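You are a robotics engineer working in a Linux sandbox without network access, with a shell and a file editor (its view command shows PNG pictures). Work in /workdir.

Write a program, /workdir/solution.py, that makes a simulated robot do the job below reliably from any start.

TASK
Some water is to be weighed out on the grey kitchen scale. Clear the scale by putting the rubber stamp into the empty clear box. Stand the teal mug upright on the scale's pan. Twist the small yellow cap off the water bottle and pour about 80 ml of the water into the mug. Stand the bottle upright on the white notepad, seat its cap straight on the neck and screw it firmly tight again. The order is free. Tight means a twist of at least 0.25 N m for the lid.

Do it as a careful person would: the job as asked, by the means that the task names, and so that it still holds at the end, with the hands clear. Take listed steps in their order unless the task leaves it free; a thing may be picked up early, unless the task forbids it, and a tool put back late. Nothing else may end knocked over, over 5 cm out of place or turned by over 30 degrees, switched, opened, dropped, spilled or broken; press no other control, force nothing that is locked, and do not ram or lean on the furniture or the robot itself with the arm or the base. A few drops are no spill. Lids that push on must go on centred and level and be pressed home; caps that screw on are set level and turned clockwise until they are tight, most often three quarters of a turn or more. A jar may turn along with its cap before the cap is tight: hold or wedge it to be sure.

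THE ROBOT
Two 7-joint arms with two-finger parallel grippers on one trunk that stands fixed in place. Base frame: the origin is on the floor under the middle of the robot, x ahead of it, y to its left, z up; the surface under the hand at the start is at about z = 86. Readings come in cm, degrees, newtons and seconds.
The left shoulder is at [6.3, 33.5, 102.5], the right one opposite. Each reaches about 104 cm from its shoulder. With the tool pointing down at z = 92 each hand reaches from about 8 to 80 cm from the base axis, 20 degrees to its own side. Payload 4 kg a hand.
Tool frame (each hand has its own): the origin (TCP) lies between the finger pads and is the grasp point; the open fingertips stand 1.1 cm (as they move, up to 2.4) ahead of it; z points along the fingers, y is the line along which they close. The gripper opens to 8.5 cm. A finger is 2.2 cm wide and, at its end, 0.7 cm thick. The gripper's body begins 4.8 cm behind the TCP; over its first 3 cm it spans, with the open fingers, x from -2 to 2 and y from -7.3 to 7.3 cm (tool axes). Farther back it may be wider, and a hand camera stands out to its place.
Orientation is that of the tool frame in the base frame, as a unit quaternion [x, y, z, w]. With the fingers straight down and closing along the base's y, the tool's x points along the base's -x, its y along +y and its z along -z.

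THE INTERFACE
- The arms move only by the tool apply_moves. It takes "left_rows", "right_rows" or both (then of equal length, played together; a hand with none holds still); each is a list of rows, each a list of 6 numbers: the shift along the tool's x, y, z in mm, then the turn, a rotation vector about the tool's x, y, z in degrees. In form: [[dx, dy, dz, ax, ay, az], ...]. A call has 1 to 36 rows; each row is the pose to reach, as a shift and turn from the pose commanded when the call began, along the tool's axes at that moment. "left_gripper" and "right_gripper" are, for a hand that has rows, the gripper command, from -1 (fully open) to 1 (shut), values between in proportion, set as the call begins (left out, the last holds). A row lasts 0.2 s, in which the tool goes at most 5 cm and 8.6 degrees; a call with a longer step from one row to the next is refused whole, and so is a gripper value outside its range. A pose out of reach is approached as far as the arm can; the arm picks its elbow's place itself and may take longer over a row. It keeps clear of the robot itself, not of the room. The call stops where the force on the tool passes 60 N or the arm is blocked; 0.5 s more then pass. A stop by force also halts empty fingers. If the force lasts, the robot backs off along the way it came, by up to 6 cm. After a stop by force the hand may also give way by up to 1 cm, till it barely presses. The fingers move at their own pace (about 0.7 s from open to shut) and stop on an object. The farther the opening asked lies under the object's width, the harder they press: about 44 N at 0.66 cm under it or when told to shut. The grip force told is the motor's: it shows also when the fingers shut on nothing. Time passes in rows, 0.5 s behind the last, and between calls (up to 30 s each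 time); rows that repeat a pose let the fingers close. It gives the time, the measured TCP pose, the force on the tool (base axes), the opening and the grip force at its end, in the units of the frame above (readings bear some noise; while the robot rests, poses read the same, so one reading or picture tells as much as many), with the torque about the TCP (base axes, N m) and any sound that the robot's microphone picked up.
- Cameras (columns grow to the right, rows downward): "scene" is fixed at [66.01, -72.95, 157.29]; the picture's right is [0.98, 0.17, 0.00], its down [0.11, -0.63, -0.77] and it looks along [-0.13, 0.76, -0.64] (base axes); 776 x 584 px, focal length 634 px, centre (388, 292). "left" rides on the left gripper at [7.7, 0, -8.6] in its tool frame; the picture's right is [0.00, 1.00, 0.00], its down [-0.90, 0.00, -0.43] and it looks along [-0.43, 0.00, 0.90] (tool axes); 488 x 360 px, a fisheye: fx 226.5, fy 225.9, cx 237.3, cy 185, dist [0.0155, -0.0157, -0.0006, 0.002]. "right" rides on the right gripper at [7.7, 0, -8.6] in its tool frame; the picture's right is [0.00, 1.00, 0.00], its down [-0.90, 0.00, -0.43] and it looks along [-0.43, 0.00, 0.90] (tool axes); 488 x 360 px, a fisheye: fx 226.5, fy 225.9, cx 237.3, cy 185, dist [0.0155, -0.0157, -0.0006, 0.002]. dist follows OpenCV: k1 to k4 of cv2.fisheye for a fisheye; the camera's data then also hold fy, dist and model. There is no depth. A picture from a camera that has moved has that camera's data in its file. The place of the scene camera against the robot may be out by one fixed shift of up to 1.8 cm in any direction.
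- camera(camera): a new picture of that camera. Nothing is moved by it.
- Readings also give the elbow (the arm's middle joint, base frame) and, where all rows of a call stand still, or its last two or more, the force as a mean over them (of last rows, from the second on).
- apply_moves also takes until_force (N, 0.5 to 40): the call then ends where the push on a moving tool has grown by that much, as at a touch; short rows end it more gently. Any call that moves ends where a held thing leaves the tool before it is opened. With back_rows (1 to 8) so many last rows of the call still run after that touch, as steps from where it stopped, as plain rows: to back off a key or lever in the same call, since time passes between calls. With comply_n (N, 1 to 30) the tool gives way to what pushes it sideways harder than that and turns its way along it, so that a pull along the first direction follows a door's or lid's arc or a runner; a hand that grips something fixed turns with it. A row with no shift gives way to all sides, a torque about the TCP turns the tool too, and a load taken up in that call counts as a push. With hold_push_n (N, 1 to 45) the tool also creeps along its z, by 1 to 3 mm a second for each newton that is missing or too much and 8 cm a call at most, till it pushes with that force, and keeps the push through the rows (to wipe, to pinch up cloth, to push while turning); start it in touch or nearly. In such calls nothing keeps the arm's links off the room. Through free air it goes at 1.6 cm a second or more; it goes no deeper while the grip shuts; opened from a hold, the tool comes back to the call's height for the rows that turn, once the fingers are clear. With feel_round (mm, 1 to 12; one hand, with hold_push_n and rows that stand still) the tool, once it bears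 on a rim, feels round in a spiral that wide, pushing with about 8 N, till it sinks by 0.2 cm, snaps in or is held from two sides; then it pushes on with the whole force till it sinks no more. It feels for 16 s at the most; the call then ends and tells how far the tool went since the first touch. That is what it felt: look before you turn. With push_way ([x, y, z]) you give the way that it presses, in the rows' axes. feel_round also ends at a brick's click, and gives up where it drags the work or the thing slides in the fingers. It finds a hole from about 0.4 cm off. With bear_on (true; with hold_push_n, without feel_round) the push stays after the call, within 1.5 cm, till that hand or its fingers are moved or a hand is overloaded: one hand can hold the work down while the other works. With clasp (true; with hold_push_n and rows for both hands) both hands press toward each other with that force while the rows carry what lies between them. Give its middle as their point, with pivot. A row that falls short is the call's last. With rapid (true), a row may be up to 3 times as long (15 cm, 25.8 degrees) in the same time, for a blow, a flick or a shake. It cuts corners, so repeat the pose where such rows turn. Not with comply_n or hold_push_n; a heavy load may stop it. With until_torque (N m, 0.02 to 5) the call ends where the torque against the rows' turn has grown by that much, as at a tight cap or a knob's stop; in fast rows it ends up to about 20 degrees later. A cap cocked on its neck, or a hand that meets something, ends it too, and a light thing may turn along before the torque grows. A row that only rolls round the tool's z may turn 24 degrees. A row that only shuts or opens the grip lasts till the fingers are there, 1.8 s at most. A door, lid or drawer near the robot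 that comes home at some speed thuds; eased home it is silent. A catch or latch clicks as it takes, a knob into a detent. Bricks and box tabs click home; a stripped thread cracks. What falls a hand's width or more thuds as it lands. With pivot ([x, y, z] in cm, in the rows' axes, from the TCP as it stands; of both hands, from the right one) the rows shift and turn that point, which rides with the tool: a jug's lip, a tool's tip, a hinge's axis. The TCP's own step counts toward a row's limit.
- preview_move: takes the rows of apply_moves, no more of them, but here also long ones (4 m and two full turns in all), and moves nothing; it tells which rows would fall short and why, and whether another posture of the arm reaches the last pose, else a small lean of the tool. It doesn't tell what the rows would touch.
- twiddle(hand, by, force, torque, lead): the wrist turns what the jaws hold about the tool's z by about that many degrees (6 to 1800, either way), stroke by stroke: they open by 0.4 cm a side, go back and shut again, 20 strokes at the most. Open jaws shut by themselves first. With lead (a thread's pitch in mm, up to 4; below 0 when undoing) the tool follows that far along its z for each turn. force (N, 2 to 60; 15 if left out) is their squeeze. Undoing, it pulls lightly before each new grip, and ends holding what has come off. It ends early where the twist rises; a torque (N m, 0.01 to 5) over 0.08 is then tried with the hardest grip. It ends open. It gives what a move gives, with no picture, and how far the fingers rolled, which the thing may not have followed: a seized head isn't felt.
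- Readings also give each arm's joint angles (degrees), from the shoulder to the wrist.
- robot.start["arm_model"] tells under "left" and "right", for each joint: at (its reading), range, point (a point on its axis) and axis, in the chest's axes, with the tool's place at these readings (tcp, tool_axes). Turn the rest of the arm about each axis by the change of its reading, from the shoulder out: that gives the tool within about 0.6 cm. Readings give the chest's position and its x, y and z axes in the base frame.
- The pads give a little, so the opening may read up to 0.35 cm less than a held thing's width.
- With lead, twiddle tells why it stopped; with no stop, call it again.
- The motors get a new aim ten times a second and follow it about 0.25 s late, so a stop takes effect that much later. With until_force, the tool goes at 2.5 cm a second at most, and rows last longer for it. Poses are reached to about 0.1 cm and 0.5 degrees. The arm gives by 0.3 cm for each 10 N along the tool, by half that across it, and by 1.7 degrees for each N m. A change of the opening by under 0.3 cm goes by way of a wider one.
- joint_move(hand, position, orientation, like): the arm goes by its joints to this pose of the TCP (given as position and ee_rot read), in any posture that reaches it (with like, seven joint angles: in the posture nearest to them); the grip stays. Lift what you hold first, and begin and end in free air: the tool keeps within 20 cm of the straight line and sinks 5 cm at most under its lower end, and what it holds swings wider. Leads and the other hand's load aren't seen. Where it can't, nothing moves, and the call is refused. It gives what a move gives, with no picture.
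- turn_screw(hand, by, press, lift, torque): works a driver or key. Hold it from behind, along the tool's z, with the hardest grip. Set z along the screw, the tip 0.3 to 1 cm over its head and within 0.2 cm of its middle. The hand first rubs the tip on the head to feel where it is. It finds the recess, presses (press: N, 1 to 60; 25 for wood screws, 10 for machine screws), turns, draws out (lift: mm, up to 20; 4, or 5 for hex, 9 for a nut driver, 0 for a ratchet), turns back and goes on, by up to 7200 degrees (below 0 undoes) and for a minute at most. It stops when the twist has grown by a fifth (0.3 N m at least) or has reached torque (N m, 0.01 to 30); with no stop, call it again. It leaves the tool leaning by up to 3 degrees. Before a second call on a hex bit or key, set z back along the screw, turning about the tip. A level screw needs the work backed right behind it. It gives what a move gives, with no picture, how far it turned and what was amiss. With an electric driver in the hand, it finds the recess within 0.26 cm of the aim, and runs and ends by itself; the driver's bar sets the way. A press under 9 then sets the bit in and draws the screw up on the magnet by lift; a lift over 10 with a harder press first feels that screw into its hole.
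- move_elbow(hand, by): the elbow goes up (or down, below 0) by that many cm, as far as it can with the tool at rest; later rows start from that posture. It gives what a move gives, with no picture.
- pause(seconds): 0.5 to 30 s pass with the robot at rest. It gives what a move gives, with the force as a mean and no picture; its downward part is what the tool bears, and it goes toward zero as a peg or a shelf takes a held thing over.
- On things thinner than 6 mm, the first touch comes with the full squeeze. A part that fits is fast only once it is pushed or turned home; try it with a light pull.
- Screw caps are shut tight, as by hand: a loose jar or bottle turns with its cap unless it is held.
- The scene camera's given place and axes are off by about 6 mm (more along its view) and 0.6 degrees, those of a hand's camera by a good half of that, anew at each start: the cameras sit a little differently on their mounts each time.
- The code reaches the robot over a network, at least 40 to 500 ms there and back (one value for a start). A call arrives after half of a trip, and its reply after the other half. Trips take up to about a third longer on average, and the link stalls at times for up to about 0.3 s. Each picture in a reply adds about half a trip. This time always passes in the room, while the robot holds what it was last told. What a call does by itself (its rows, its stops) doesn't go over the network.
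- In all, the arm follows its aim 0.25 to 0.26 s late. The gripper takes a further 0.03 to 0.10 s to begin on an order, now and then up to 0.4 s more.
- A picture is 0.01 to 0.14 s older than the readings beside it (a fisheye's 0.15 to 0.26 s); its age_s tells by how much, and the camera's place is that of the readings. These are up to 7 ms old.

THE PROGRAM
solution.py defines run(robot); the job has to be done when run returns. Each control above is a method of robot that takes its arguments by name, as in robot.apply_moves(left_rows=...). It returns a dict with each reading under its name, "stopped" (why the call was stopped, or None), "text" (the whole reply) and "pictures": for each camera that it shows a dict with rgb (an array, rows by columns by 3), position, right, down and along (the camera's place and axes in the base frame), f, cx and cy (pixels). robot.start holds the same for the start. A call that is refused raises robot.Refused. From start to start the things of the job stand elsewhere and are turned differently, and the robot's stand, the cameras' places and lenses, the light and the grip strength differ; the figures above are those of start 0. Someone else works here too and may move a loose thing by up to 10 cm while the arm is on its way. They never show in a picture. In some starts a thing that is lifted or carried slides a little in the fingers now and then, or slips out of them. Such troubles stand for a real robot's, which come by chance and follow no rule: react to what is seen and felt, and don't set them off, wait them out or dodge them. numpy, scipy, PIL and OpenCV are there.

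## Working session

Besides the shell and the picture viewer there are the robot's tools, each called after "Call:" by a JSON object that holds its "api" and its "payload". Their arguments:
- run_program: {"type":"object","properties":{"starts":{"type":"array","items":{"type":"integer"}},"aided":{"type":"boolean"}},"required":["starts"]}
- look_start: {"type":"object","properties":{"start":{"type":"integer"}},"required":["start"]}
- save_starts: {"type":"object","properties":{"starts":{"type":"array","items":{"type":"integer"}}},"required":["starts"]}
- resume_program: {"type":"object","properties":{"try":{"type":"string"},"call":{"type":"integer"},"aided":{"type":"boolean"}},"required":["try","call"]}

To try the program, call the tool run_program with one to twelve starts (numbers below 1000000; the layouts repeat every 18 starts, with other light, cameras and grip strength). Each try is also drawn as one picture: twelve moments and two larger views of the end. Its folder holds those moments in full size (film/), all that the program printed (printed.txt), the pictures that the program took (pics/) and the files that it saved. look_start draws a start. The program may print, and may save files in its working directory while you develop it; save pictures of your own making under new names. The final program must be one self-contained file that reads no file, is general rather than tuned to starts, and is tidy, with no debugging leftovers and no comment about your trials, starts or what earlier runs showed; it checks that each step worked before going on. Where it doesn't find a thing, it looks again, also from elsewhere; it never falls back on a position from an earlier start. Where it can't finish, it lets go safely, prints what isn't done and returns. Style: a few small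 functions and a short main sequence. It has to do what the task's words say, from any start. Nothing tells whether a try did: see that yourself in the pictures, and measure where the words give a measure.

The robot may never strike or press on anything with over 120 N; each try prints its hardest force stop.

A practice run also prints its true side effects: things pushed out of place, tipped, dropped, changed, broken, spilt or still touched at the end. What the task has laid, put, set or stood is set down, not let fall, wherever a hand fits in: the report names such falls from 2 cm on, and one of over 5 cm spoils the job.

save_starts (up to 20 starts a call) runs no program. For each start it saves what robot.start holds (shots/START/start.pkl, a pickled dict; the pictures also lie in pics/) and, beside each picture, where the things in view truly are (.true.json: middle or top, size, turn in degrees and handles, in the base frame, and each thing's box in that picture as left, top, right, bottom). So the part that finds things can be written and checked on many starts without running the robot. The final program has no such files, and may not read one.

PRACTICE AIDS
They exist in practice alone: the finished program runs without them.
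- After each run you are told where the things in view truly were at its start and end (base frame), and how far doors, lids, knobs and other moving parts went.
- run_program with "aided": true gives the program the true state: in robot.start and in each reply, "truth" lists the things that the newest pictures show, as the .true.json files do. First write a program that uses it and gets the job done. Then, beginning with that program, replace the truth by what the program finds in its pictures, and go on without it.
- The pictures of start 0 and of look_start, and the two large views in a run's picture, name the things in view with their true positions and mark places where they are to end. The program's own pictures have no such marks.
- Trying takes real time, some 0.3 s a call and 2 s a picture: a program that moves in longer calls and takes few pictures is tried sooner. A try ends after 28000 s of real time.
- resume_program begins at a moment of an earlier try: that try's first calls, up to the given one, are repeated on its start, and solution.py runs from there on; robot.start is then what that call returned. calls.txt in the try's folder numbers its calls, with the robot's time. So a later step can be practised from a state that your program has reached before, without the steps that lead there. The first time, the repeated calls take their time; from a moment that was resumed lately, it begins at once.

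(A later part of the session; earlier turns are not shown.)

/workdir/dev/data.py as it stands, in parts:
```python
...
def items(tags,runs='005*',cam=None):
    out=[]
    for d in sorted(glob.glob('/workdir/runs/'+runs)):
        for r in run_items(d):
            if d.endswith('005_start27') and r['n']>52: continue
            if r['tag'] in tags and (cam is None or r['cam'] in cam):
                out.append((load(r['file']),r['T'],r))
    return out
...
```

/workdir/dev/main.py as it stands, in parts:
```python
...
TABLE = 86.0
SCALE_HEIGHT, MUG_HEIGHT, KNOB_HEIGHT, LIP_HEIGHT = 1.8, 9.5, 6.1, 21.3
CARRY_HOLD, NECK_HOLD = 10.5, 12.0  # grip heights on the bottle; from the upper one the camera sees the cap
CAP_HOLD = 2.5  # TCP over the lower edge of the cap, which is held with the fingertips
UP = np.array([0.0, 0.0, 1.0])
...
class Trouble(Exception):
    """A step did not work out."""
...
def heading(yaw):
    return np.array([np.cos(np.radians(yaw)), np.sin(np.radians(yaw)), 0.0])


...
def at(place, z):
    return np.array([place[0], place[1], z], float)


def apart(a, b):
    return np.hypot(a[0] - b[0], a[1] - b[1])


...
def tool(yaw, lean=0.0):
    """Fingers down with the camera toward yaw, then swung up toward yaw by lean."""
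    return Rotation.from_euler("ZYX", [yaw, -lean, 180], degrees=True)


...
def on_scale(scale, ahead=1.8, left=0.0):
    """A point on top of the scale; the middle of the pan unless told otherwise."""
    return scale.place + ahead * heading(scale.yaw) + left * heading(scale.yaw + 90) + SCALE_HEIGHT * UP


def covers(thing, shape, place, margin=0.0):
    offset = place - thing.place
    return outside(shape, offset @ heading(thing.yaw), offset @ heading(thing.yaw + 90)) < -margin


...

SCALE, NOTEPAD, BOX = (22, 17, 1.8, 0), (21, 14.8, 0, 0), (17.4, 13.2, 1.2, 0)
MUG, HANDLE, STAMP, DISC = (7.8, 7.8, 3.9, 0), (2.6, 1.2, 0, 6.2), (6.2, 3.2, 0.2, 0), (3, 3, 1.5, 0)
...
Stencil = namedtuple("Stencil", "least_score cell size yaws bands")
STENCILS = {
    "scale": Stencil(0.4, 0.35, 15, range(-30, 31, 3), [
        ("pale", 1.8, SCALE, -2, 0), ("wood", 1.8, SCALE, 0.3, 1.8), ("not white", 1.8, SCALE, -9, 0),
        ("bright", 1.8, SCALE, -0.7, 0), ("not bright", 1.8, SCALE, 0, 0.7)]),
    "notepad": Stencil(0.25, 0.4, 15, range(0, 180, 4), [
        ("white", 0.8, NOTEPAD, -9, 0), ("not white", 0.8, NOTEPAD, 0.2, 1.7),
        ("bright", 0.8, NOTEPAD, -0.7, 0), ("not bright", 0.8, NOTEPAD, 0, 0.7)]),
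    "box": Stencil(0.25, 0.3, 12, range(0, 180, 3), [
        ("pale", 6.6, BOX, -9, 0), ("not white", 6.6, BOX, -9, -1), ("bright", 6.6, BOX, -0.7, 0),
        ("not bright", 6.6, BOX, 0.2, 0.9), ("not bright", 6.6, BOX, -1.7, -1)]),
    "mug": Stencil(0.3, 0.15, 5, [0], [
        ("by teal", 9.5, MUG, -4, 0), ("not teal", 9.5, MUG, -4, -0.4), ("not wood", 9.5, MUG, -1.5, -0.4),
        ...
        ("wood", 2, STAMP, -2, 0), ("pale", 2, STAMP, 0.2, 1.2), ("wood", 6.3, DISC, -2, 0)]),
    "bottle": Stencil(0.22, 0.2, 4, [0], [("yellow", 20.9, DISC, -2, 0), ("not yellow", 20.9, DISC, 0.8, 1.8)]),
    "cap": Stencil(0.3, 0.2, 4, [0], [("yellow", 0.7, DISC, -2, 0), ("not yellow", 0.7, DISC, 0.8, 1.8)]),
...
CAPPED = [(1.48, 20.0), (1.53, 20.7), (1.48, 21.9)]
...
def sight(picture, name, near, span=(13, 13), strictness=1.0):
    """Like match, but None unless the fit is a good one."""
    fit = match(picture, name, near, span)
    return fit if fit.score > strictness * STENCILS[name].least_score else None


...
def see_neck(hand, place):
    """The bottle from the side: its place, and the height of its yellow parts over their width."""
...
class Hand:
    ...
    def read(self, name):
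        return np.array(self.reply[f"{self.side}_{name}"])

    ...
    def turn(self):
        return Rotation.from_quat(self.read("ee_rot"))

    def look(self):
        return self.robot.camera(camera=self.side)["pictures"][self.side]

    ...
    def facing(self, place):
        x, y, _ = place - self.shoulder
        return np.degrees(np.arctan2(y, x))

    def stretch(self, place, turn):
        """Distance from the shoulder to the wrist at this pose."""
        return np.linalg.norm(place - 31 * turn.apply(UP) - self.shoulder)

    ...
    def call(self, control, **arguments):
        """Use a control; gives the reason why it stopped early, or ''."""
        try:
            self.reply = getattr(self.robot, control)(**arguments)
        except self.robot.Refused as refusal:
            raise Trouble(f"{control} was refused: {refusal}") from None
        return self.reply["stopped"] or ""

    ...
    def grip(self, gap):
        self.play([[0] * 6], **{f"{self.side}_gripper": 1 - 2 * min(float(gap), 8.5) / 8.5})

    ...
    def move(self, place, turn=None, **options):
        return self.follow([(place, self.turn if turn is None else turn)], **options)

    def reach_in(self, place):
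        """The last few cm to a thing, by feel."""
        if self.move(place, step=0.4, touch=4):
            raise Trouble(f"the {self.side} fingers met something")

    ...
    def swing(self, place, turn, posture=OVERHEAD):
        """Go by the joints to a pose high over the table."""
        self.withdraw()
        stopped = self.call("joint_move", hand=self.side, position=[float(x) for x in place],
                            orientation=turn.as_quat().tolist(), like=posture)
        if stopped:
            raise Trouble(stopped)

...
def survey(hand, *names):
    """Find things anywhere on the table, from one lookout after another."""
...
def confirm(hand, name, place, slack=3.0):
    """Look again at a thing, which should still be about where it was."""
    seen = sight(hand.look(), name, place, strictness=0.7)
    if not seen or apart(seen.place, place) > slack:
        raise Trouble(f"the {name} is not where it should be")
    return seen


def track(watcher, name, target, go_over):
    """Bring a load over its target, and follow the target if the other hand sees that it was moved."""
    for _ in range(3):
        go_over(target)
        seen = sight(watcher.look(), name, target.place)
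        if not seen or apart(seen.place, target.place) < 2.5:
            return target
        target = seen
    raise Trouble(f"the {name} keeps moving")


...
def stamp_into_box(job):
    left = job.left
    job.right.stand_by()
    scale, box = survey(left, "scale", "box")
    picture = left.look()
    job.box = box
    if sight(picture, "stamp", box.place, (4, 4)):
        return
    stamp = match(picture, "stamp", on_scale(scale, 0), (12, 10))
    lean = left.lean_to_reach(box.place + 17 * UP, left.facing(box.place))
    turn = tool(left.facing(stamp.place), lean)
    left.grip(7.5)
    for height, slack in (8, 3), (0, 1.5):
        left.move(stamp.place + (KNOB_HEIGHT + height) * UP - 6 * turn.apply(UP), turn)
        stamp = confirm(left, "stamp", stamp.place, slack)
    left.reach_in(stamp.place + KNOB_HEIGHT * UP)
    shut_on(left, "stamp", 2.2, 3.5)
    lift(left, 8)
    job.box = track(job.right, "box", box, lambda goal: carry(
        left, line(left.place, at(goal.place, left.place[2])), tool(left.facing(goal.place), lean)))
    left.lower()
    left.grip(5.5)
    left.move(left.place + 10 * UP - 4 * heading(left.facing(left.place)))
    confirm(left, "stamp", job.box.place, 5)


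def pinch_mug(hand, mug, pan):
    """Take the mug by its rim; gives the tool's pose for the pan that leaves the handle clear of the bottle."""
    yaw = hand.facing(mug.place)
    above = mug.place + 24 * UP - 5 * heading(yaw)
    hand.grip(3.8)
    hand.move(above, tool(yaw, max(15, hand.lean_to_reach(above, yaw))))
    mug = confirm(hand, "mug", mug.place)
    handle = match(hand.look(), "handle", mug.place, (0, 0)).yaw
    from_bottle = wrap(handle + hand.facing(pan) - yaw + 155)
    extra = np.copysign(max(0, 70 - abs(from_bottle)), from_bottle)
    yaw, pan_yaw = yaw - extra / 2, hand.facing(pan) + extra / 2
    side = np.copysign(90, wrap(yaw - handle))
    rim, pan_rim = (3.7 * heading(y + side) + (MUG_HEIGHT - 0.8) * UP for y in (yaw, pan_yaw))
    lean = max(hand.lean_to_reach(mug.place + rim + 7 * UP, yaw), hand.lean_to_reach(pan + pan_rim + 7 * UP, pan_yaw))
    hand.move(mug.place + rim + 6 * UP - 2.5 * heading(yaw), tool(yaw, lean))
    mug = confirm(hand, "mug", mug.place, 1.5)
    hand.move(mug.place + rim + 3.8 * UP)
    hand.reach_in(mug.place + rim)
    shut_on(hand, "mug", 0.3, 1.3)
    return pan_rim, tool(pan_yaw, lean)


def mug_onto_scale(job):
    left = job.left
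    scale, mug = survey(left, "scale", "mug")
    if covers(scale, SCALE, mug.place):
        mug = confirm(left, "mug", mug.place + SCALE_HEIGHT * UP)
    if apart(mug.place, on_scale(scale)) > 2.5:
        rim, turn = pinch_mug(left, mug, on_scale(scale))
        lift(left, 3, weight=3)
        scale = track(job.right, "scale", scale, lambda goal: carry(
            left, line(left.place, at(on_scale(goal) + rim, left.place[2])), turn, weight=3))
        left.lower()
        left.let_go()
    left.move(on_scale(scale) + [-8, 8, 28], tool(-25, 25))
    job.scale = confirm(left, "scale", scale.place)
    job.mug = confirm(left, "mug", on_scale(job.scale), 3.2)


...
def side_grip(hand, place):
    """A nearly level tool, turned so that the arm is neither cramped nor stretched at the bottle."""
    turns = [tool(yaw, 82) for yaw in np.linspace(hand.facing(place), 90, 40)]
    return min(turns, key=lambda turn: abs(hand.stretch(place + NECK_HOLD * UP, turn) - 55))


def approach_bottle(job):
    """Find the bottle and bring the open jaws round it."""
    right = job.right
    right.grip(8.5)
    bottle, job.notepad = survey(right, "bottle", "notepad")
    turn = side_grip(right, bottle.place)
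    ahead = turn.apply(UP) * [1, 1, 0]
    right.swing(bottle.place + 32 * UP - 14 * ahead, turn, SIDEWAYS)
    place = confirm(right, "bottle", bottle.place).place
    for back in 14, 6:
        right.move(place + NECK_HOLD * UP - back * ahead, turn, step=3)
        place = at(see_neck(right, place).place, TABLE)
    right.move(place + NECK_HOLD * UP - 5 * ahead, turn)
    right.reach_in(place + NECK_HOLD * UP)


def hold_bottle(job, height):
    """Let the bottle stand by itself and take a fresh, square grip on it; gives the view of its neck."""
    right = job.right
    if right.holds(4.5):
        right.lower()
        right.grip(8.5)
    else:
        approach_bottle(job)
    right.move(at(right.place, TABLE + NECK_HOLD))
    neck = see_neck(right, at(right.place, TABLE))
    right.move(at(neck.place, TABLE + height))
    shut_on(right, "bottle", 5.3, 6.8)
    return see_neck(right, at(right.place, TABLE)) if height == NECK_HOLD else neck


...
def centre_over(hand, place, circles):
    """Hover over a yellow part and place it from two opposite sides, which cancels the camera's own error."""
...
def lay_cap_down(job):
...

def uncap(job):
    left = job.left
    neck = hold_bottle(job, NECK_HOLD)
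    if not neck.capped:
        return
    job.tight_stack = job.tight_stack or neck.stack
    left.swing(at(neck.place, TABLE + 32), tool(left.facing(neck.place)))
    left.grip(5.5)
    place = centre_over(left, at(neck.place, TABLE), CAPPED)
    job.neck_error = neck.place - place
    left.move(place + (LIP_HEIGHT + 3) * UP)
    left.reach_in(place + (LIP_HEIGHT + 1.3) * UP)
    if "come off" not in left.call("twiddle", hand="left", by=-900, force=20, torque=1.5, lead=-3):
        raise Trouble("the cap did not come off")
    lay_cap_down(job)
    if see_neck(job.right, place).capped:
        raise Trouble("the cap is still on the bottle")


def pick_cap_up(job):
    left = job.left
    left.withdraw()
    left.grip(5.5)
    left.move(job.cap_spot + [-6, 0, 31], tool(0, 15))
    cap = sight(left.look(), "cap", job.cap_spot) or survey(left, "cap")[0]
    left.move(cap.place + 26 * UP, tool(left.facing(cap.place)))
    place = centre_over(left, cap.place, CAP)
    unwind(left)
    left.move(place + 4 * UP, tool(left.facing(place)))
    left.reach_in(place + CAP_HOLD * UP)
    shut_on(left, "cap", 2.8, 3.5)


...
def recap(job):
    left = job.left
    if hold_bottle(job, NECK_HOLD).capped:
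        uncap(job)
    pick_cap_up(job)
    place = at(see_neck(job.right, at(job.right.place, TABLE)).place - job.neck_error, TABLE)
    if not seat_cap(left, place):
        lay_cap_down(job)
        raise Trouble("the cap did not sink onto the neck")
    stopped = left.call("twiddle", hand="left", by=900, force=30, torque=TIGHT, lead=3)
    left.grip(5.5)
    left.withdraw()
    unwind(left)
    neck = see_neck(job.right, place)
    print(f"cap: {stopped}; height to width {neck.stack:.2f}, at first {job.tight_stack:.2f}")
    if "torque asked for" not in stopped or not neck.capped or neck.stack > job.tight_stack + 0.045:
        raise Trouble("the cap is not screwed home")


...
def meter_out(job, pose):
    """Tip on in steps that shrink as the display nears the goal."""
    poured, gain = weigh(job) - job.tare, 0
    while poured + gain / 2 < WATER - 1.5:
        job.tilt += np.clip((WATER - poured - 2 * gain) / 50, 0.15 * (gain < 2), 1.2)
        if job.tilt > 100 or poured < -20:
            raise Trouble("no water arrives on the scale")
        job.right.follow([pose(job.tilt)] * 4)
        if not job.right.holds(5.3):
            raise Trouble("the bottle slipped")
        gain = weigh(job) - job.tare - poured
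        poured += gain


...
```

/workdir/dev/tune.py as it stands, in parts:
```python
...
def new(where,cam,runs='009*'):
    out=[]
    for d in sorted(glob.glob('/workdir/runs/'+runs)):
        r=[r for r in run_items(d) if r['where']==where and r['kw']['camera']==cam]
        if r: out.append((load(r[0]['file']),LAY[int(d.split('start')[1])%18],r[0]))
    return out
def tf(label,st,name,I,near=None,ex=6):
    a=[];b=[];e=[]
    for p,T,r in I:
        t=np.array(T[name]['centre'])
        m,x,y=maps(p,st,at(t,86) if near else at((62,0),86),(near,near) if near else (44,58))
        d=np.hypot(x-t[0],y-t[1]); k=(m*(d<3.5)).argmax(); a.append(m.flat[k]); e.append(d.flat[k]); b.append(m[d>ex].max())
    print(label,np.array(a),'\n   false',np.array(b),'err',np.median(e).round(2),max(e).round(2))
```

```bash
cd /workdir && cat dev/tune.py dev/t1.py dev/data.py dev/marg.py dev/show.py dev/pick.py; ls dev runs shots
```

```text
from data import *
import main as M
from main import *
np.set_printoptions(precision=2,suppress=True,linewidth=200)
LAY=[T for p,T,r in starts(ss=list(range(18)))]
def maps(pic,st,near,span):
    m=cues(pic); cell=st.cell
    grid=lambda reach: np.meshgrid(*[cell*np.arange(-(r//cell),r//cell+1) for r in reach],indexing='ij')
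    x,y=grid(np.add(span,st.size)); u,v=grid([st.size]*2)
    views=[sample(pic,m[c],near+np.dstack([x,y,0*x+z])) for c,z,*_ in st.bands]; best=0
    for yaw in st.yaws:
        c,s,_=heading(yaw); sc=1
        for view,(_,_,shape,lo,hi) in zip(views,st.bands):
            e=outside(shape,c*u+s*v,c*v-s*u); b=np.float32(ramp(e-lo,-cell/2,cell/2)*ramp(hi-e,-cell/2,cell/2))
            sc=sc*cv2.matchTemplate(view,b/b.sum(),cv2.TM_CCORR)
        best=np.maximum(best,sc)
    i,j=np.indices(best.shape); return best,(i-best.shape[0]//2)*cell+near[0],(j-best.shape[1]//2)*cell+near[1]
def new(where,cam,runs='009*'):
    out=[]
    for d in sorted(glob.glob('/workdir/runs/'+runs)):
        r=[r for r in run_items(d) if r['where']==where and r['kw']['camera']==cam]
        if r: out.append((load(r[0]['file']),LAY[int(d.split('start')[1])%18],r[0]))
    return out
def tf(label,st,name,I,near=None,ex=6):
    a=[];b=[];e=[]
    for p,T,r in I:
        t=np.array(T[name]['centre'])
        m,x,y=maps(p,st,at(t,86) if near else at((62,0),86),(near,near) if near else (44,58))
        d=np.hypot(x-t[0],y-t[1]); k=(m*(d<3.5)).argmax(); a.append(m.flat[k]); e.append(d.flat[k]); b.append(m[d>ex].max())
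    print(label,np.array(a),'\n   false',np.array(b),'err',np.median(e).round(2),max(e).round(2))
from tune import *
L=items(['survey'],cam=['left'])+new('stamp_into_box>survey','left'); R=items(['survey'],cam=['right'])+new('fetch_bottle>survey','right')
base=[("pale", 6.6, BOX, -9, 0), ("not white", 6.6, BOX, -9, -1)]
for b in ([("bright", 6.6, BOX, -0.7, 0),("bright", 6.6, BOX, -0.6, -0.1),("not bright", 6.6, BOX, 0.3, 1.1), ("not bright", 6.6, BOX, -1.9, -1.1),("not bright", 6.6, BOX, -2.2, -1.4)],
          [("bright", 6.6, BOX, -0.7, 0),("not bright", 6.6, BOX, 0.3, 1.1), ("not bright", 6.6, BOX, -1.9, -1.1),("light", 6.6, BOX, -0.7, -0.1)]):
    c0=M.cues
    def cu(p):
        m=c0(p); rgb=cv2.GaussianBlur(np.float32(p['rgb'])/255,(0,0),.6); hue,sat,val=cv2.split(cv2.cvtColor(rgb,cv2.COLOR_RGB2HSV)); r,g,bl=cv2.split(np.log(rgb+.02))
        t=(abs(hue-29)<14)&(abs(sat-.47)<.2)&(val>.25); m['light']=ramp(g-np.median(g[t]),0.0,.25); return m
    import tune; tune.cues=cu
    st=Stencil(0,.3,12,range(0,180,3),base+b)
    tf('box L',st,'plastic box',L); tf('box R',st,'plastic box',R); tf('box watch',st,'plastic box',new('stamp_into_box>track','right'),13,3.5)
PAPER,BIND=(19.2,14.8,0,.9),(1.8,14.8,0,-9.6)
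st=Stencil(0,.4,15,range(0,360,5),[("white",.8,PAPER,-9,0),("not white",.8,PAPER,.2,1.7),("bright",.8,PAPER,-.7,0),("not bright",.8,PAPER,0,.7),("not wood",.8,BIND,-1,-.3)])
tf('pad R',st,'notepad',R); tf('pad watch',st,'notepad',new('bottle_onto_notepad>track','left'),13,3.5); tf('pad end',st,'notepad',new('bottle_onto_notepad>survey','right'))
from sheet import sheet
sheet([patch(p,at(T['notepad']['centre'],86.8),heading(T['notepad']['yaw']),heading(T['notepad']['yaw']-90),20,26,.1)[:,:,::-1] for p,T,r in R[:8]],'../pics/s.png',8,None)
from vis import *
def run_items(d):
    L=[r for r in json.load(open(d+'/log.json')) if r['name']=='camera']
    fs=[f for f in sorted(glob.glob(d+'/pics/*.png'),key=lambda f:int(os.path.basename(f).split('_')[0])) if not os.path.basename(f).startswith('000')]
    assert len(L)==len(fs),(d,len(L),len(fs))
    for r,f in zip(L,fs): r['file']=f
    return L
def items(tags,runs='005*',cam=None):
    out=[]
    for d in sorted(glob.glob('/workdir/runs/'+runs)):
        for r in run_items(d):
            if d.endswith('005_start27') and r['n']>52: continue
            if r['tag'] in tags and (cam is None or r['cam'] in cam):
                out.append((load(r['file']),r['T'],r))
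    return out
def starts(cam='scene',ss=None):
    out=[]
    for s in ss or sorted(int(x) for x in os.listdir('/workdir/shots')):
        T={}
        for c in ['left','right','scene']:
            for t in json.load(open(f'/workdir/shots/{s}/pics/000_{c}.true.json'))['things']: T[t['name']]=t
        p=pickle.load(open(f'/workdir/shots/{s}/start.pkl','rb'))['pictures'][cam]; p['file']=f'shot{s}'
        out.append((p,T,{'tag':'start','cam':cam}))
    return out
def short(p): return p['file'].replace('/workdir/runs/','').replace('/pics/',':').replace('.png','').replace('start','s')
import json,sys,glob,numpy as np,collections
S=collections.defaultdict(list)
for d in sorted(glob.glob(f'/workdir/runs/{sys.argv[1]}*')):
    L=json.load(open(d+'/log.json')); s=d.split('start')[1]
    for r in L:
        if r['name']=='match': w=r['where'].split('>'); S[w[0]+'>'+w[-1],r['what']].append((round(r['score'],2),f"{s}:{r['n']}"))
    g=[r['grams'] for r in L if r['name']=='read']; n0=sum(x==g[0] for x in g)
    tw=[r['fingers rolled'] for r in L if r['name']=='twiddle']
    seat=[(np.round(np.subtract(b['left_position'],a['left_position']),2).tolist()) for a,b in zip(L,L[1:]) if 'feel_round' in b.get('kw',{})]
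    print(s,n0,[x and x-300 for x in g if x!=g[0]],tw,seat,[(r['n'],r['heard']) for r in L if r.get('heard')], 'real',int(sum(r.get('real',0) for r in L)))
for k,v in S.items(): print(*k,'med',np.median([a for a,_ in v]).round(2),*[f'{a}({b})' for a,b in sorted(v)[:4]])
import json,sys,glob,numpy as np
np.set_printoptions(precision=2,suppress=True)
d=glob.glob(f'/workdir/runs/{sys.argv[1]}')[0]; a,b=int(sys.argv[2]),int(sys.argv[3]); kinds=sys.argv[4] if len(sys.argv)>4 else 'mc'
t=0
for r in json.load(open(d+'/log.json')):
    t=r.get('t',t)
    if not a<=r['n']<=b or r['name']=='camera': continue
    w=r['where'].split('>')[-1]
    if r['name'] in('match','fit','read'):
        if 'm' in kinds: print(r['n'],t,w,r['name'],*[np.round(r[k],2) if k!='what' and r[k] is not None else r[k] for k in('what','score','place','yaw','stack','grams') if k in r])
    elif 'c' in kinds or r.get('heard') or (r['stopped'] and 'as was asked' not in r['stopped']):
        h=r['kw'].get('hand') or ('left' if 'left_rows' in r['kw'] else 'right')
        print(r['n'],t,w,r['name'][:5],h[0],np.round(r[h+'_position'],2),'F',r[h+'_force'],'g',r[h+'_finger_gap'],r[h+'_grip_force'],r.get('heard',''),r.get('fingers rolled',''),(r['stopped'] or '').split(': ')[-1][:50])
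import sys,glob,cv2,json,os
from sheet import sheet
from data import run_items
ims=[]
for a in sys.argv[2:]:
    s,n=a.split(':'); d=glob.glob(f'/workdir/runs/{sys.argv[1]}*start{s}')[0]
    for n in n.split(','):
        r=[r for r in run_items(d) if r['n']<=int(n)][-1]; im=cv2.imread(r['file']); cv2.putText(im,f"{s}:{r['n']} {r['where'].split('>')[-1]}",(3,350),0,.5,(0,255,255),1); ims.append(im)
sheet(ims,'/workdir/pics/s.png',min(4,len(ims)))
dev:
base.py
data.py
e1.py
e2.py
e3.py
e4.py
e5.py
e6.py
ev.py
ev2.py
ev3.py
ev4.py
ik.py
kin.py
l1.py
log.py
main.py
marg.py
o1.py
o2.py
o3.py
o4.py
ocr.py
pick.py
see.py
see2.py
sheet.py
shim.py
show.py
t1.py
tune.py
vis.py
y1.py
y2.py
y3.py
yel.py

runs:
002_start13
003_start13
004_start13
005_start18
005_start19
005_start21
005_start22
005_start24
005_start27
005_start28
005_start29
006_start27
007_start24
009_start100
009_start101
009_start103
009_start107

shots:
0
1
10
11
12
13
14
15
16
17
2
3
36
37
38
39
4
40
41
42
43
44
45
46
47
48
49
5
50
51
52
53
6
7
8
9
```

```bash
cd /workdir && for s in 100 101 103 107; do echo $s; python3 dev/show.py 009_start$s 0 300 m | grep fit; done; cat > dev/t2.py <<'E'
from tune import *
R=items(['survey'],cam=['right'])+new('fetch_bottle>survey','right')
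P=(20,14.8,0,0)
st=Stencil(0,.4,15,range(0,180,4),[("white",.8,P,-9,0),("not white",.8,P,.2,1.7),("bright",.8,P,-.7,0),("not bright",.8,P,0,.7)])
tf('pad R',st,'notepad',R); tf('pad watch',st,'notepad',new('bottle_onto_notepad>track','left'),13,3.5); tf('pad end',st,'notepad',new('bottle_onto_notepad>survey','right'))
E
cd dev && python3 t2.py
```

```text
100
73 116.3 see_neck fit [ 85.64 -22.62  85.83] 0.63
75 117.8 see_neck fit [ 85.29 -23.09  85.9 ] 0.65
79 123.4 see_neck fit [ 85.12 -23.24  85.88] 0.71
92 142.3 see_neck fit [44.66  6.37 85.91] 0.71
95 144.9 see_neck fit [44.6   6.53 85.88] 0.71
100 153.4 centre_over fit [44.58  5.95 86.  ] 1.13
102 156.9 centre_over fit [44.7   6.28 86.  ] 1.05
113 199.0 see_neck fit [44.65  6.37 85.9 ] 0.21
126 211.5 see_neck fit [44.75  6.02 85.94] 0.25
185 268.1 see_neck fit [44.66  6.11 85.94] 0.25
188 270.8 see_neck fit [44.61  6.6  85.93] 0.2
197 282.4 centre_over fit [44.56 27.17 86.  ] 1.05
199 285.4 centre_over fit [44.53 27.27 86.  ] 0.9
204 290.9 see_neck fit [44.62  6.58 85.94] 0.2
213 337.0 see_neck fit [44.58  6.55 85.87] 0.7
218 343.4 see_neck fit [44.63  6.35 85.84] 0.7
101
58 118.8 see_neck fit [ 39.89 -32.51  85.72] 0.65
60 120.5 see_neck fit [ 39.95 -33.45  85.63] 0.67
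64 126.3 see_neck fit [ 39.97 -33.63  85.57] 0.72
76 144.3 see_neck fit [35.47  5.99 85.59] 0.71
79 147.6 see_neck fit [35.42  6.09 85.61] 0.72
84 157.5 centre_over fit [35.26  4.96 86.  ] 1.05
86 161.4 centre_over fit [35.66  5.74 86.  ] 1.05
97 206.6 see_neck fit [35.4   5.93 85.64] 0.24
114 227.4 see_neck fit [35.49  5.59 85.71] 0.27
169 294.6 see_neck fit [35.63  5.62 85.7 ] 0.27
172 298.0 see_neck fit [35.7   6.18 85.66] 0.23
181 311.6 centre_over fit [35.5  26.67 86.  ] 1.02
183 315.4 centre_over fit [35.37 27.29 86.  ] 0.88
188 321.9 see_neck fit [35.7   6.2  85.66] 0.23
197 367.9 see_neck fit [35.7   6.29 85.62] 0.71
202 374.6 see_neck fit [35.72  6.12 85.59] 0.71
103
65 125.2 see_neck fit [ 44.61 -33.63  86.66] 0.63
67 127.0 see_neck fit [ 44.63 -34.21  86.6 ] 0.65
71 132.8 see_neck fit [ 44.63 -34.33  86.44] 0.59
82 150.2 see_neck fit [34.99  0.57 86.47] 0.62
85 153.5 see_neck fit [34.97  0.77 86.57] 0.62
90 163.2 centre_over fit [34.7   0.33 86.  ] 1.07
92 167.0 centre_over fit [35.29  0.74 86.  ] 1.09
103 212.8 see_neck fit [35.05  0.53 86.59] 0.19
118 232.4 see_neck fit [35.11  0.15 86.6 ] 0.18
169 296.0 see_neck fit [34.95  0.14 86.58] 0.18
172 299.4 see_neck fit [34.9   0.64 86.59] 0.18
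181 314.1 centre_over fit [35.05 21.58 86.  ] 1.07
183 317.8 centre_over fit [35.23 21.9  86.  ] 0.93
188 325.1 see_neck fit [34.9   0.65 86.59] 0.19
197 373.0 see_neck fit [34.95  0.72 86.6 ] 0.63
202 380.8 see_neck fit [35.03  0.38 86.49] 0.63
107
59 100.2 see_neck fit [ 74.23 -10.29  85.46] 0.64
61 102.4 see_neck fit [ 73.64 -12.13  85.29] 0.68
65 108.0 see_neck fit [ 73.55 -12.33  85.28] 0.73
77 124.9 see_neck fit [39.95  5.75 85.3 ] 0.72
80 127.5 see_neck fit [39.72  6.02 85.33] 0.73
85 136.5 centre_over fit [39.6   5.43 86.  ] 1.1
87 139.9 centre_over fit [40.02  5.86 86.  ] 1.05
98 182.3 see_neck fit [39.81  5.8  85.35] 0.27
111 193.5 see_neck fit [39.99  5.42 85.43] 0.3
168 247.5 see_neck fit [39.84  5.42 85.45] 0.3
171 250.1 see_neck fit [39.71  5.88 85.37] 0.26
180 260.9 centre_over fit [39.89 26.79 86.  ] 1.02
182 263.9 centre_over fit [39.96 26.96 86.  ] 0.88
187 269.5 see_neck fit [39.68  5.88 85.36] 0.26
196 312.2 see_neck fit [39.64  6.06 85.3 ] 0.72
201 318.6 see_neck fit [39.66  5.93 85.28] 0.72
pad R [0.65 0.64 0.47 0.47 0.72 0.59 0.48 0.49] 
   false [0.2  0.25 0.21 0.22 0.26 0.24 0.21 0.2 ] err 0.66 1.3
pad watch [0.25 0.23 0.25 0.24] 
   false [0.16 0.13 0.15 0.15] err 0.4 0.89
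pad end [0.3  0.32 0.36 0.35] 
   false [0.15 0.14 0.14 0.13] err 0.96 1.84
```

```bash
cd /workdir && python3 dev/marg.py 009; for s in 100 107; do python3 dev/show.py 009_start$s 0 300 c | grep -B3 -A1 twidd; done
```

```text
100 11 [1, 10, 25, 36, 47, 53, 59, 65, 70, 75, 77, 76, 75, 76, 78, 80] [-290.0, 264.0] [[-0.03, 0.31, -1.03]] [] real 731
101 11 [2, 15, 28, 39, 48, 57, 65, 68, 64, 67, 72, 73, 78, 82] [-300.0, 274.0] [[0.14, 0.07, -1.12]] [] real 781
103 12 [13, 23, 36, 48, 58, 64, 61, 65, 70, 77, 80] [-300.0, 264.0] [[0.0, 0.28, -1.13]] [] real 747
107 11 [3, 14, 24, 35, 45, 56, 64, 65, 70, 73, 75, 75, 77, 79, 76] [-300.0, 264.0] [[0.01, 0.14, -0.99]] [] real 708
stamp_into_box>survey scale med 0.6 0.48(103:3) 0.53(101:3) 0.68(100:3) 0.71(107:3)
stamp_into_box>survey box med 0.28 0.18(103:5) 0.21(103:3) 0.25(100:3) 0.31(101:3)
stamp_into_box>stamp_into_box stamp med 0.39 0.0(100:4) 0.0(101:4) 0.0(103:8) 0.0(107:4)
stamp_into_box>confirm stamp med 0.82 0.74(103:13) 0.76(100:9) 0.76(107:9) 0.77(101:9)
stamp_into_box>track box med 0.26 0.23(107:18) 0.26(101:17) 0.26(103:22) 0.31(100:18)
mug_onto_scale>survey scale med 0.61 0.5(103:30) 0.52(101:25) 0.61(107:26) 0.69(100:26)
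mug_onto_scale>survey mug med 0.54 0.3(103:30) 0.52(101:25) 0.53(103:32) 0.55(107:26)
mug_onto_scale>confirm mug med 0.56 0.27(100:32) 0.27(100:47) 0.36(107:32) 0.37(103:38)
mug_onto_scale>pinch_mug handle med 0.62 0.56(100:45) 0.6(103:36) 0.62(100:30) 0.64(107:30)
mug_onto_scale>track scale med 0.5 0.46(103:48) 0.49(100:56) 0.5(101:41) 0.54(107:42)
mug_onto_scale>confirm scale med 0.62 0.57(100:62) 0.59(107:48) 0.64(103:54) 0.66(101:47)
fetch_bottle>bare_spot bare table med 1.0 1.0(100:65) 1.0(100:65) 1.0(101:50) 1.0(101:50)
fetch_bottle>survey bottle med 0.45 0.33(103:61) 0.39(107:55) 0.51(100:69) 0.95(101:54)
fetch_bottle>survey notepad med 0.43 0.4(101:54) 0.41(100:69) 0.45(103:61) 0.47(107:55)
fetch_bottle>confirm bottle med 0.88 0.68(100:71) 0.87(103:63) 0.9(101:56) 0.93(107:57)
pour>survey scale med 0.54 0.44(103:105) 0.5(101:99) 0.59(107:100) 0.63(100:115)
pour>survey mug med 0.31 0.27(101:99) 0.29(103:105) 0.3(101:101) 0.31(103:107)
pour>confirm mug med 0.62 0.43(103:108) 0.54(100:116) 0.57(103:111) 0.6(107:101)
pour>confirm scale med 0.68 0.62(100:118) 0.67(107:103) 0.69(101:106) 0.71(103:110)
recap>pick_cap_up cap med 0.94 0.88(100:193) 0.93(107:176) 0.96(101:177) 0.97(103:177)
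bottle_onto_notepad>track notepad med 0.22 0.2(107:209) 0.22(101:209) 0.23(100:227) 0.25(103:209)
bottle_onto_notepad>survey bottle med 0.87 0.18(100:234) 0.25(101:216) 0.87(103:216) 0.89(107:216)
bottle_onto_notepad>survey notepad med 0.27 0.24(101:216) 0.26(100:234) 0.27(107:216) 0.29(101:218)
101 156.9 centre_over apply l [ 44.56   6.56 113.44] F [0.0, 0.4, 0.0] g 5.51 0.1   
103 157.9 uncap apply l [ 44.57   6.16 110.36] F [-0.2, 0.2, 0.3] g 5.51 0.1   
104 159.5 uncap apply l [ 44.66   6.09 108.61] F [0.0, -0.6, -1.1] g 5.51 0.1   
105 184.8 uncap twidd l [ 44.64   6.12 109.53] F [-0.3, 0.6, 0.8] g 3.11 46.7  -290.0 it has come off its thread and is still held
106 186.1 carry apply l [ 44.63   6.09 112.56] F [0.2, -1.1, -0.4] g 3.11 46.3   
--
205 294.9 seat_cap apply l [ 44.7    6.1  112.18] F [-0.4, 0.0, -0.4] g 3.09 45.4   
206 295.9 seat_cap apply l [ 44.58   6.28 110.2 ] F [-0.1, 0.1, 0.5] g 3.09 45.3   
207 303.1 seat_cap apply l [ 44.55   6.59 109.17] F [-0.2, -0.5, -0.2] g 3.09 45.4   it sank and bears again, or is held from two sides
208 332.8 recap twidd l [ 44.58   6.32 108.88] F [-0.4, -0.5, -1.0] g 4.65 0.0  264.0 the twist at the wrist rose to the torque asked fo
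209 333.8 recap apply l [ 44.57   6.32 108.88] F [1.0, 0.1, 0.1] g 5.51 0.1   
86 139.9 centre_over apply l [ 39.75   6.02 113.46] F [0.1, 0.8, -0.4] g 5.48 0.1   
88 140.8 uncap apply l [ 39.74   5.55 110.38] F [-0.1, 0.5, -0.4] g 5.48 0.1   
89 142.3 uncap apply l [ 39.84   5.77 108.46] F [0.2, 0.0, 1.0] g 5.48 0.1   
90 168.4 uncap twidd l [ 39.89   5.78 109.3 ] F [0.1, 0.0, -0.1] g 3.16 51.1  -300.0 it has come off its thread and is still held
91 169.6 carry apply l [ 39.88   5.75 112.26] F [-0.1, -0.1, 0.0] g 3.16 50.2   
--
188 273.4 seat_cap apply l [ 39.65   5.41 112.5 ] F [-0.2, 0.3, 0.0] g 3.18 50.9   
189 274.6 seat_cap apply l [ 39.78   5.65 110.14] F [0.3, 0.2, 0.1] g 3.18 50.8   
190 277.9 seat_cap apply l [ 39.79   5.79 109.15] F [-0.2, -0.5, -0.5] g 3.18 50.8   it sank and bears again, or is held from two sides
191 308.1 recap twidd l [ 39.9    5.9  108.91] F [-0.2, -0.8, -0.4] g 4.72 0.1  264.0 the twist at the wrist rose to the torque asked fo
192 309.1 recap apply l [ 39.9    5.9  108.92] F [0.0, 0.3, -0.5] g 5.51 0.2   
```

```bash
cd /workdir && python3 - <<'E'
import re
s=open('dev/main.py').read()
def rep(a,b,n=1):
    global s
    assert s.count(a)==n,(a,s.count(a))
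    s=s.replace(a,b)
rep('CARRY_HOLD, NECK_HOLD = 10.5, 12.0  # grip heights on the bottle; from the upper one the camera sees the cap\n',
    'CARRY_HOLD, TWIST_HOLD = 10.5, 12.0  # grip heights on the bottle\nNECK_VIEW = 13.5  # height of the open jaws round the bottle from which the camera sees the whole cap\n')
rep('(21, 14.8, 0, 0)','(20, 14.8, 0, 0)')
rep('"notepad": Stencil(0.25,','"notepad": Stencil(0.24,')
rep('''    "box": Stencil(0.25, 0.3, 12, range(0, 180, 3), [
        ("pale", 6.6, BOX, -9, 0), ("not white", 6.6, BOX, -9, -1), ("bright", 6.6, BOX, -0.7, 0),
        ("not bright", 6.6, BOX, 0.2, 0.9), ("not bright", 6.6, BOX, -1.7, -1)]),
''','''    "box": Stencil(0.135, 0.3, 12, range(0, 180, 3), [
        ("pale", 6.6, BOX, -9, 0), ("not white", 6.6, BOX, -9, -1),
        ("bright", 6.6, BOX, -0.7, 0), ("bright", 6.6, BOX, -0.6, -0.1), ("not bright", 6.6, BOX, 0.3, 1.1),
        ("not bright", 6.6, BOX, -1.9, -1.1), ("not bright", 6.6, BOX, -2.2, -1.4)]),
''')
rep('"bottle": Stencil(0.22,','"bottle": Stencil(0.18,')
rep('place, strictness=0.7)','place, strictness=0.6)')
rep('seen = sight(watcher.look(), name, target.place)','seen = sight(watcher.look(), name, target.place, strictness=0.7)')
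rep('''    for height, slack in (8, 3), (0, 1.5):
        left.move(stamp.place + (KNOB_HEIGHT + height) * UP - 6 * turn.apply(UP), turn)
''','''    for height, back, slack in (8, 6, 3), (0, 7, 1.5), (0, 4, 1.2):
        left.move(stamp.place + (KNOB_HEIGHT + height) * UP - back * turn.apply(UP), turn)
''')
rep('''    hand.move(mug.place + rim + 6 * UP - 2.5 * heading(yaw), tool(yaw, lean))
    mug = confirm(hand, "mug", mug.place, 1.5)
    hand.move(mug.place + rim + 3.8 * UP)
''','''    for height, back, slack in (6, 2.5, 1.5), (3.8, 0, 0.9):
        hand.move(mug.place + rim + height * UP - back * heading(yaw), tool(yaw, lean))
        mug = confirm(hand, "mug", mug.place, slack)
''')
rep('''    scale, mug = survey(left, "scale", "mug")
    if covers(scale, SCALE, mug.place):
        mug = confirm(left, "mug", mug.place + SCALE_HEIGHT * UP)
''','''    scale = survey(left, "scale")[0]
    mug = sight(left.look(), "mug", on_scale(scale), (8, 8)) or survey(left, "mug")[0]
''')
rep('hand.stretch(place + NECK_HOLD * UP, turn)','hand.stretch(place + TWIST_HOLD * UP, turn)')
rep('''    for back in 14, 6:
        right.move(place + NECK_HOLD * UP - back * ahead, turn, step=3)
        place = at(see_neck(right, place).place, TABLE)
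    right.move(place + NECK_HOLD * UP - 5 * ahead, turn)
    right.reach_in(place + NECK_HOLD * UP)
''','''    for back in 14, 9, 5.5:
        right.move(place + NECK_VIEW * UP - back * ahead, turn, step=3)
        expected, place = place, at(see_neck(right, place).place, TABLE)
        if apart(place, expected) > back / 3:
            raise Trouble("the bottle is not where it should be")
    right.reach_in(place + NECK_VIEW * UP)
''')
rep('right.move(at(right.place, TABLE + NECK_HOLD))','right.move(at(right.place, TABLE + NECK_VIEW))')
rep('    return see_neck(right, at(right.place, TABLE)) if height == NECK_HOLD else neck\n','    return neck\n')
rep('neck = hold_bottle(job, NECK_HOLD)','neck = hold_bottle(job, TWIST_HOLD)')
rep('    job.neck_error = neck.place - place\n','')
rep('''    if see_neck(job.right, place).capped:
        raise Trouble("the cap is still on the bottle")
''','''    neck = see_neck(job.right, place)
    if neck.capped:
        raise Trouble("the cap is still on the bottle")
    job.neck_error = neck.place - place
''')
rep('if hold_bottle(job, NECK_HOLD).capped:','if hold_bottle(job, TWIST_HOLD).capped:')
rep('''    neck = see_neck(job.right, place)
    print(f"cap''','''    neck = hold_bottle(job, CARRY_HOLD)
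    print(f"cap''')
rep('WATER - 1.5:','WATER - 0.5:')
open('dev/main.py','w').write(s)
E
grep -n NECK_HOLD dev/main.py; cat > dev/t2.py <<'E'
from tune import *
L=new('stamp_into_box>survey','left')+new('pour>mug_onto_scale>survey','left')
tf('scale',STENCILS['scale'],'kitchen scale' if 'kitchen scale' in L[0][1] else 'scale',L,ex=9)
print(L[0][1].keys())
E
cd dev && python3 t2.py
```

```text
Traceback (most recent call last):
  File "/workdir/dev/t2.py", line 3, in <module>
    tf('scale',STENCILS['scale'],'kitchen scale' if 'kitchen scale' in L[0][1] else 'scale',L,ex=9)
    ~~^^^^^^^^^^^^^^^^^^^^^^^^^^^^^^^^^^^^^^^^^^^^^^^^^^^^^^^^^^^^^^^^^^^^^^^^^^^^^^^^^^^^^^^^^^^^^
  File "/workdir/dev/tune.py", line 27, in tf
    t=np.array(T[name]['centre'])
               ~^^^^^^
KeyError: 'scale'
```

```bash
cd /workdir && python3 - <<'E'
s=open('dev/main.py').read()
a=s.index('def uncap(job):'); b=s.index('def pick_cap_up(job):')
s=s[:a]+'''def twist_cap_off(job, place):
    left = job.left
    left.swing(place + 32 * UP, tool(left.facing(place)))
    left.grip(5.5)
    job.bottle_spot = centre_over(left, place, CAPPED)
    left.move(job.bottle_spot + (LIP_HEIGHT + 3) * UP)
    left.reach_in(job.bottle_spot + (LIP_HEIGHT + 1.3) * UP)
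    if "come off" not in left.call("twiddle", hand="left", by=-900, force=20, torque=1.5, lead=-3):
        raise Trouble("the cap did not come off")


def uncap(job):
    """Take the cap off, and note how the two cameras disagree about the neck's place."""
    neck = hold_bottle(job, TWIST_HOLD)
    if neck.capped:
        job.tight_stack = job.tight_stack or neck.stack
        twist_cap_off(job, at(neck.place, TABLE))
        lay_cap_down(job)
    neck = see_neck(job.right, job.bottle_spot)
    if neck.capped or not job.tight_stack:
        raise Trouble("the cap was not seen to come off")
    job.neck_error = neck.place - job.bottle_spot


'''+s[b:]
open('dev/main.py','w').write(s)
E
cat dev/main.py dev/shim.py > solution.py; python3 -c "import solution"; cd dev; python3 - <<'E'
from tune import *
L=new('stamp_into_box>survey','left')+new('pour>mug_onto_scale>survey','left')
print(L[0][1].keys())
k=[k for k in L[0][1] if 'scale' in k][0]
tf('scale',STENCILS['scale'],k,L,ex=9)
E
```

```text
dict_keys(['rubber stamp', 'plastic box', 'mug', 'kitchen scale pan', 'water bottle', 'notepad', 'kitchen scale tare button'])Traceback (most recent call last):
  File "<stdin>", line 5, in <module>
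  File "/workdir/dev/tune.py", line 27, in tf
    t=np.array(T[name]['centre'])
               ~~~~~~~^^^^^^^^^^
KeyError: 'centre'
```

```bash
cd /workdir/dev; python3 - <<'E'
from tune import *
L=new('stamp_into_box>survey','left')+new('pour>mug_onto_scale>survey','left')
print(L[0][1]['kitchen scale pan'])
for p,T,r in L:
    t=T['kitchen scale pan']; T['s']={'centre':np.array(t.get('top',t.get('middle')))-[1.8,0,0]} if ('top' in t or 'middle' in t) else None
tf('scale',STENCILS['scale'],'s',L,ex=9)
E
```

```text
{'name': 'kitchen scale pan', 'top': [65.8, 6.0, 87.8], 'size': [14.6, 14.0], 'yaw': -90.0}
scale [0.68 0.53 0.48 0.71 0.63 0.5  0.44 0.59] 
   false [0.16 0.2  0.19 0.2  0.16 0.18 0.19 0.19] err 0.41 0.72
```

```bash
cd /workdir; sed -i 's/"scale": Stencil(0.4,/"scale": Stencil(0.32,/' dev/main.py; cat dev/main.py dev/shim.py > solution.py
```

```text
(no output)
```

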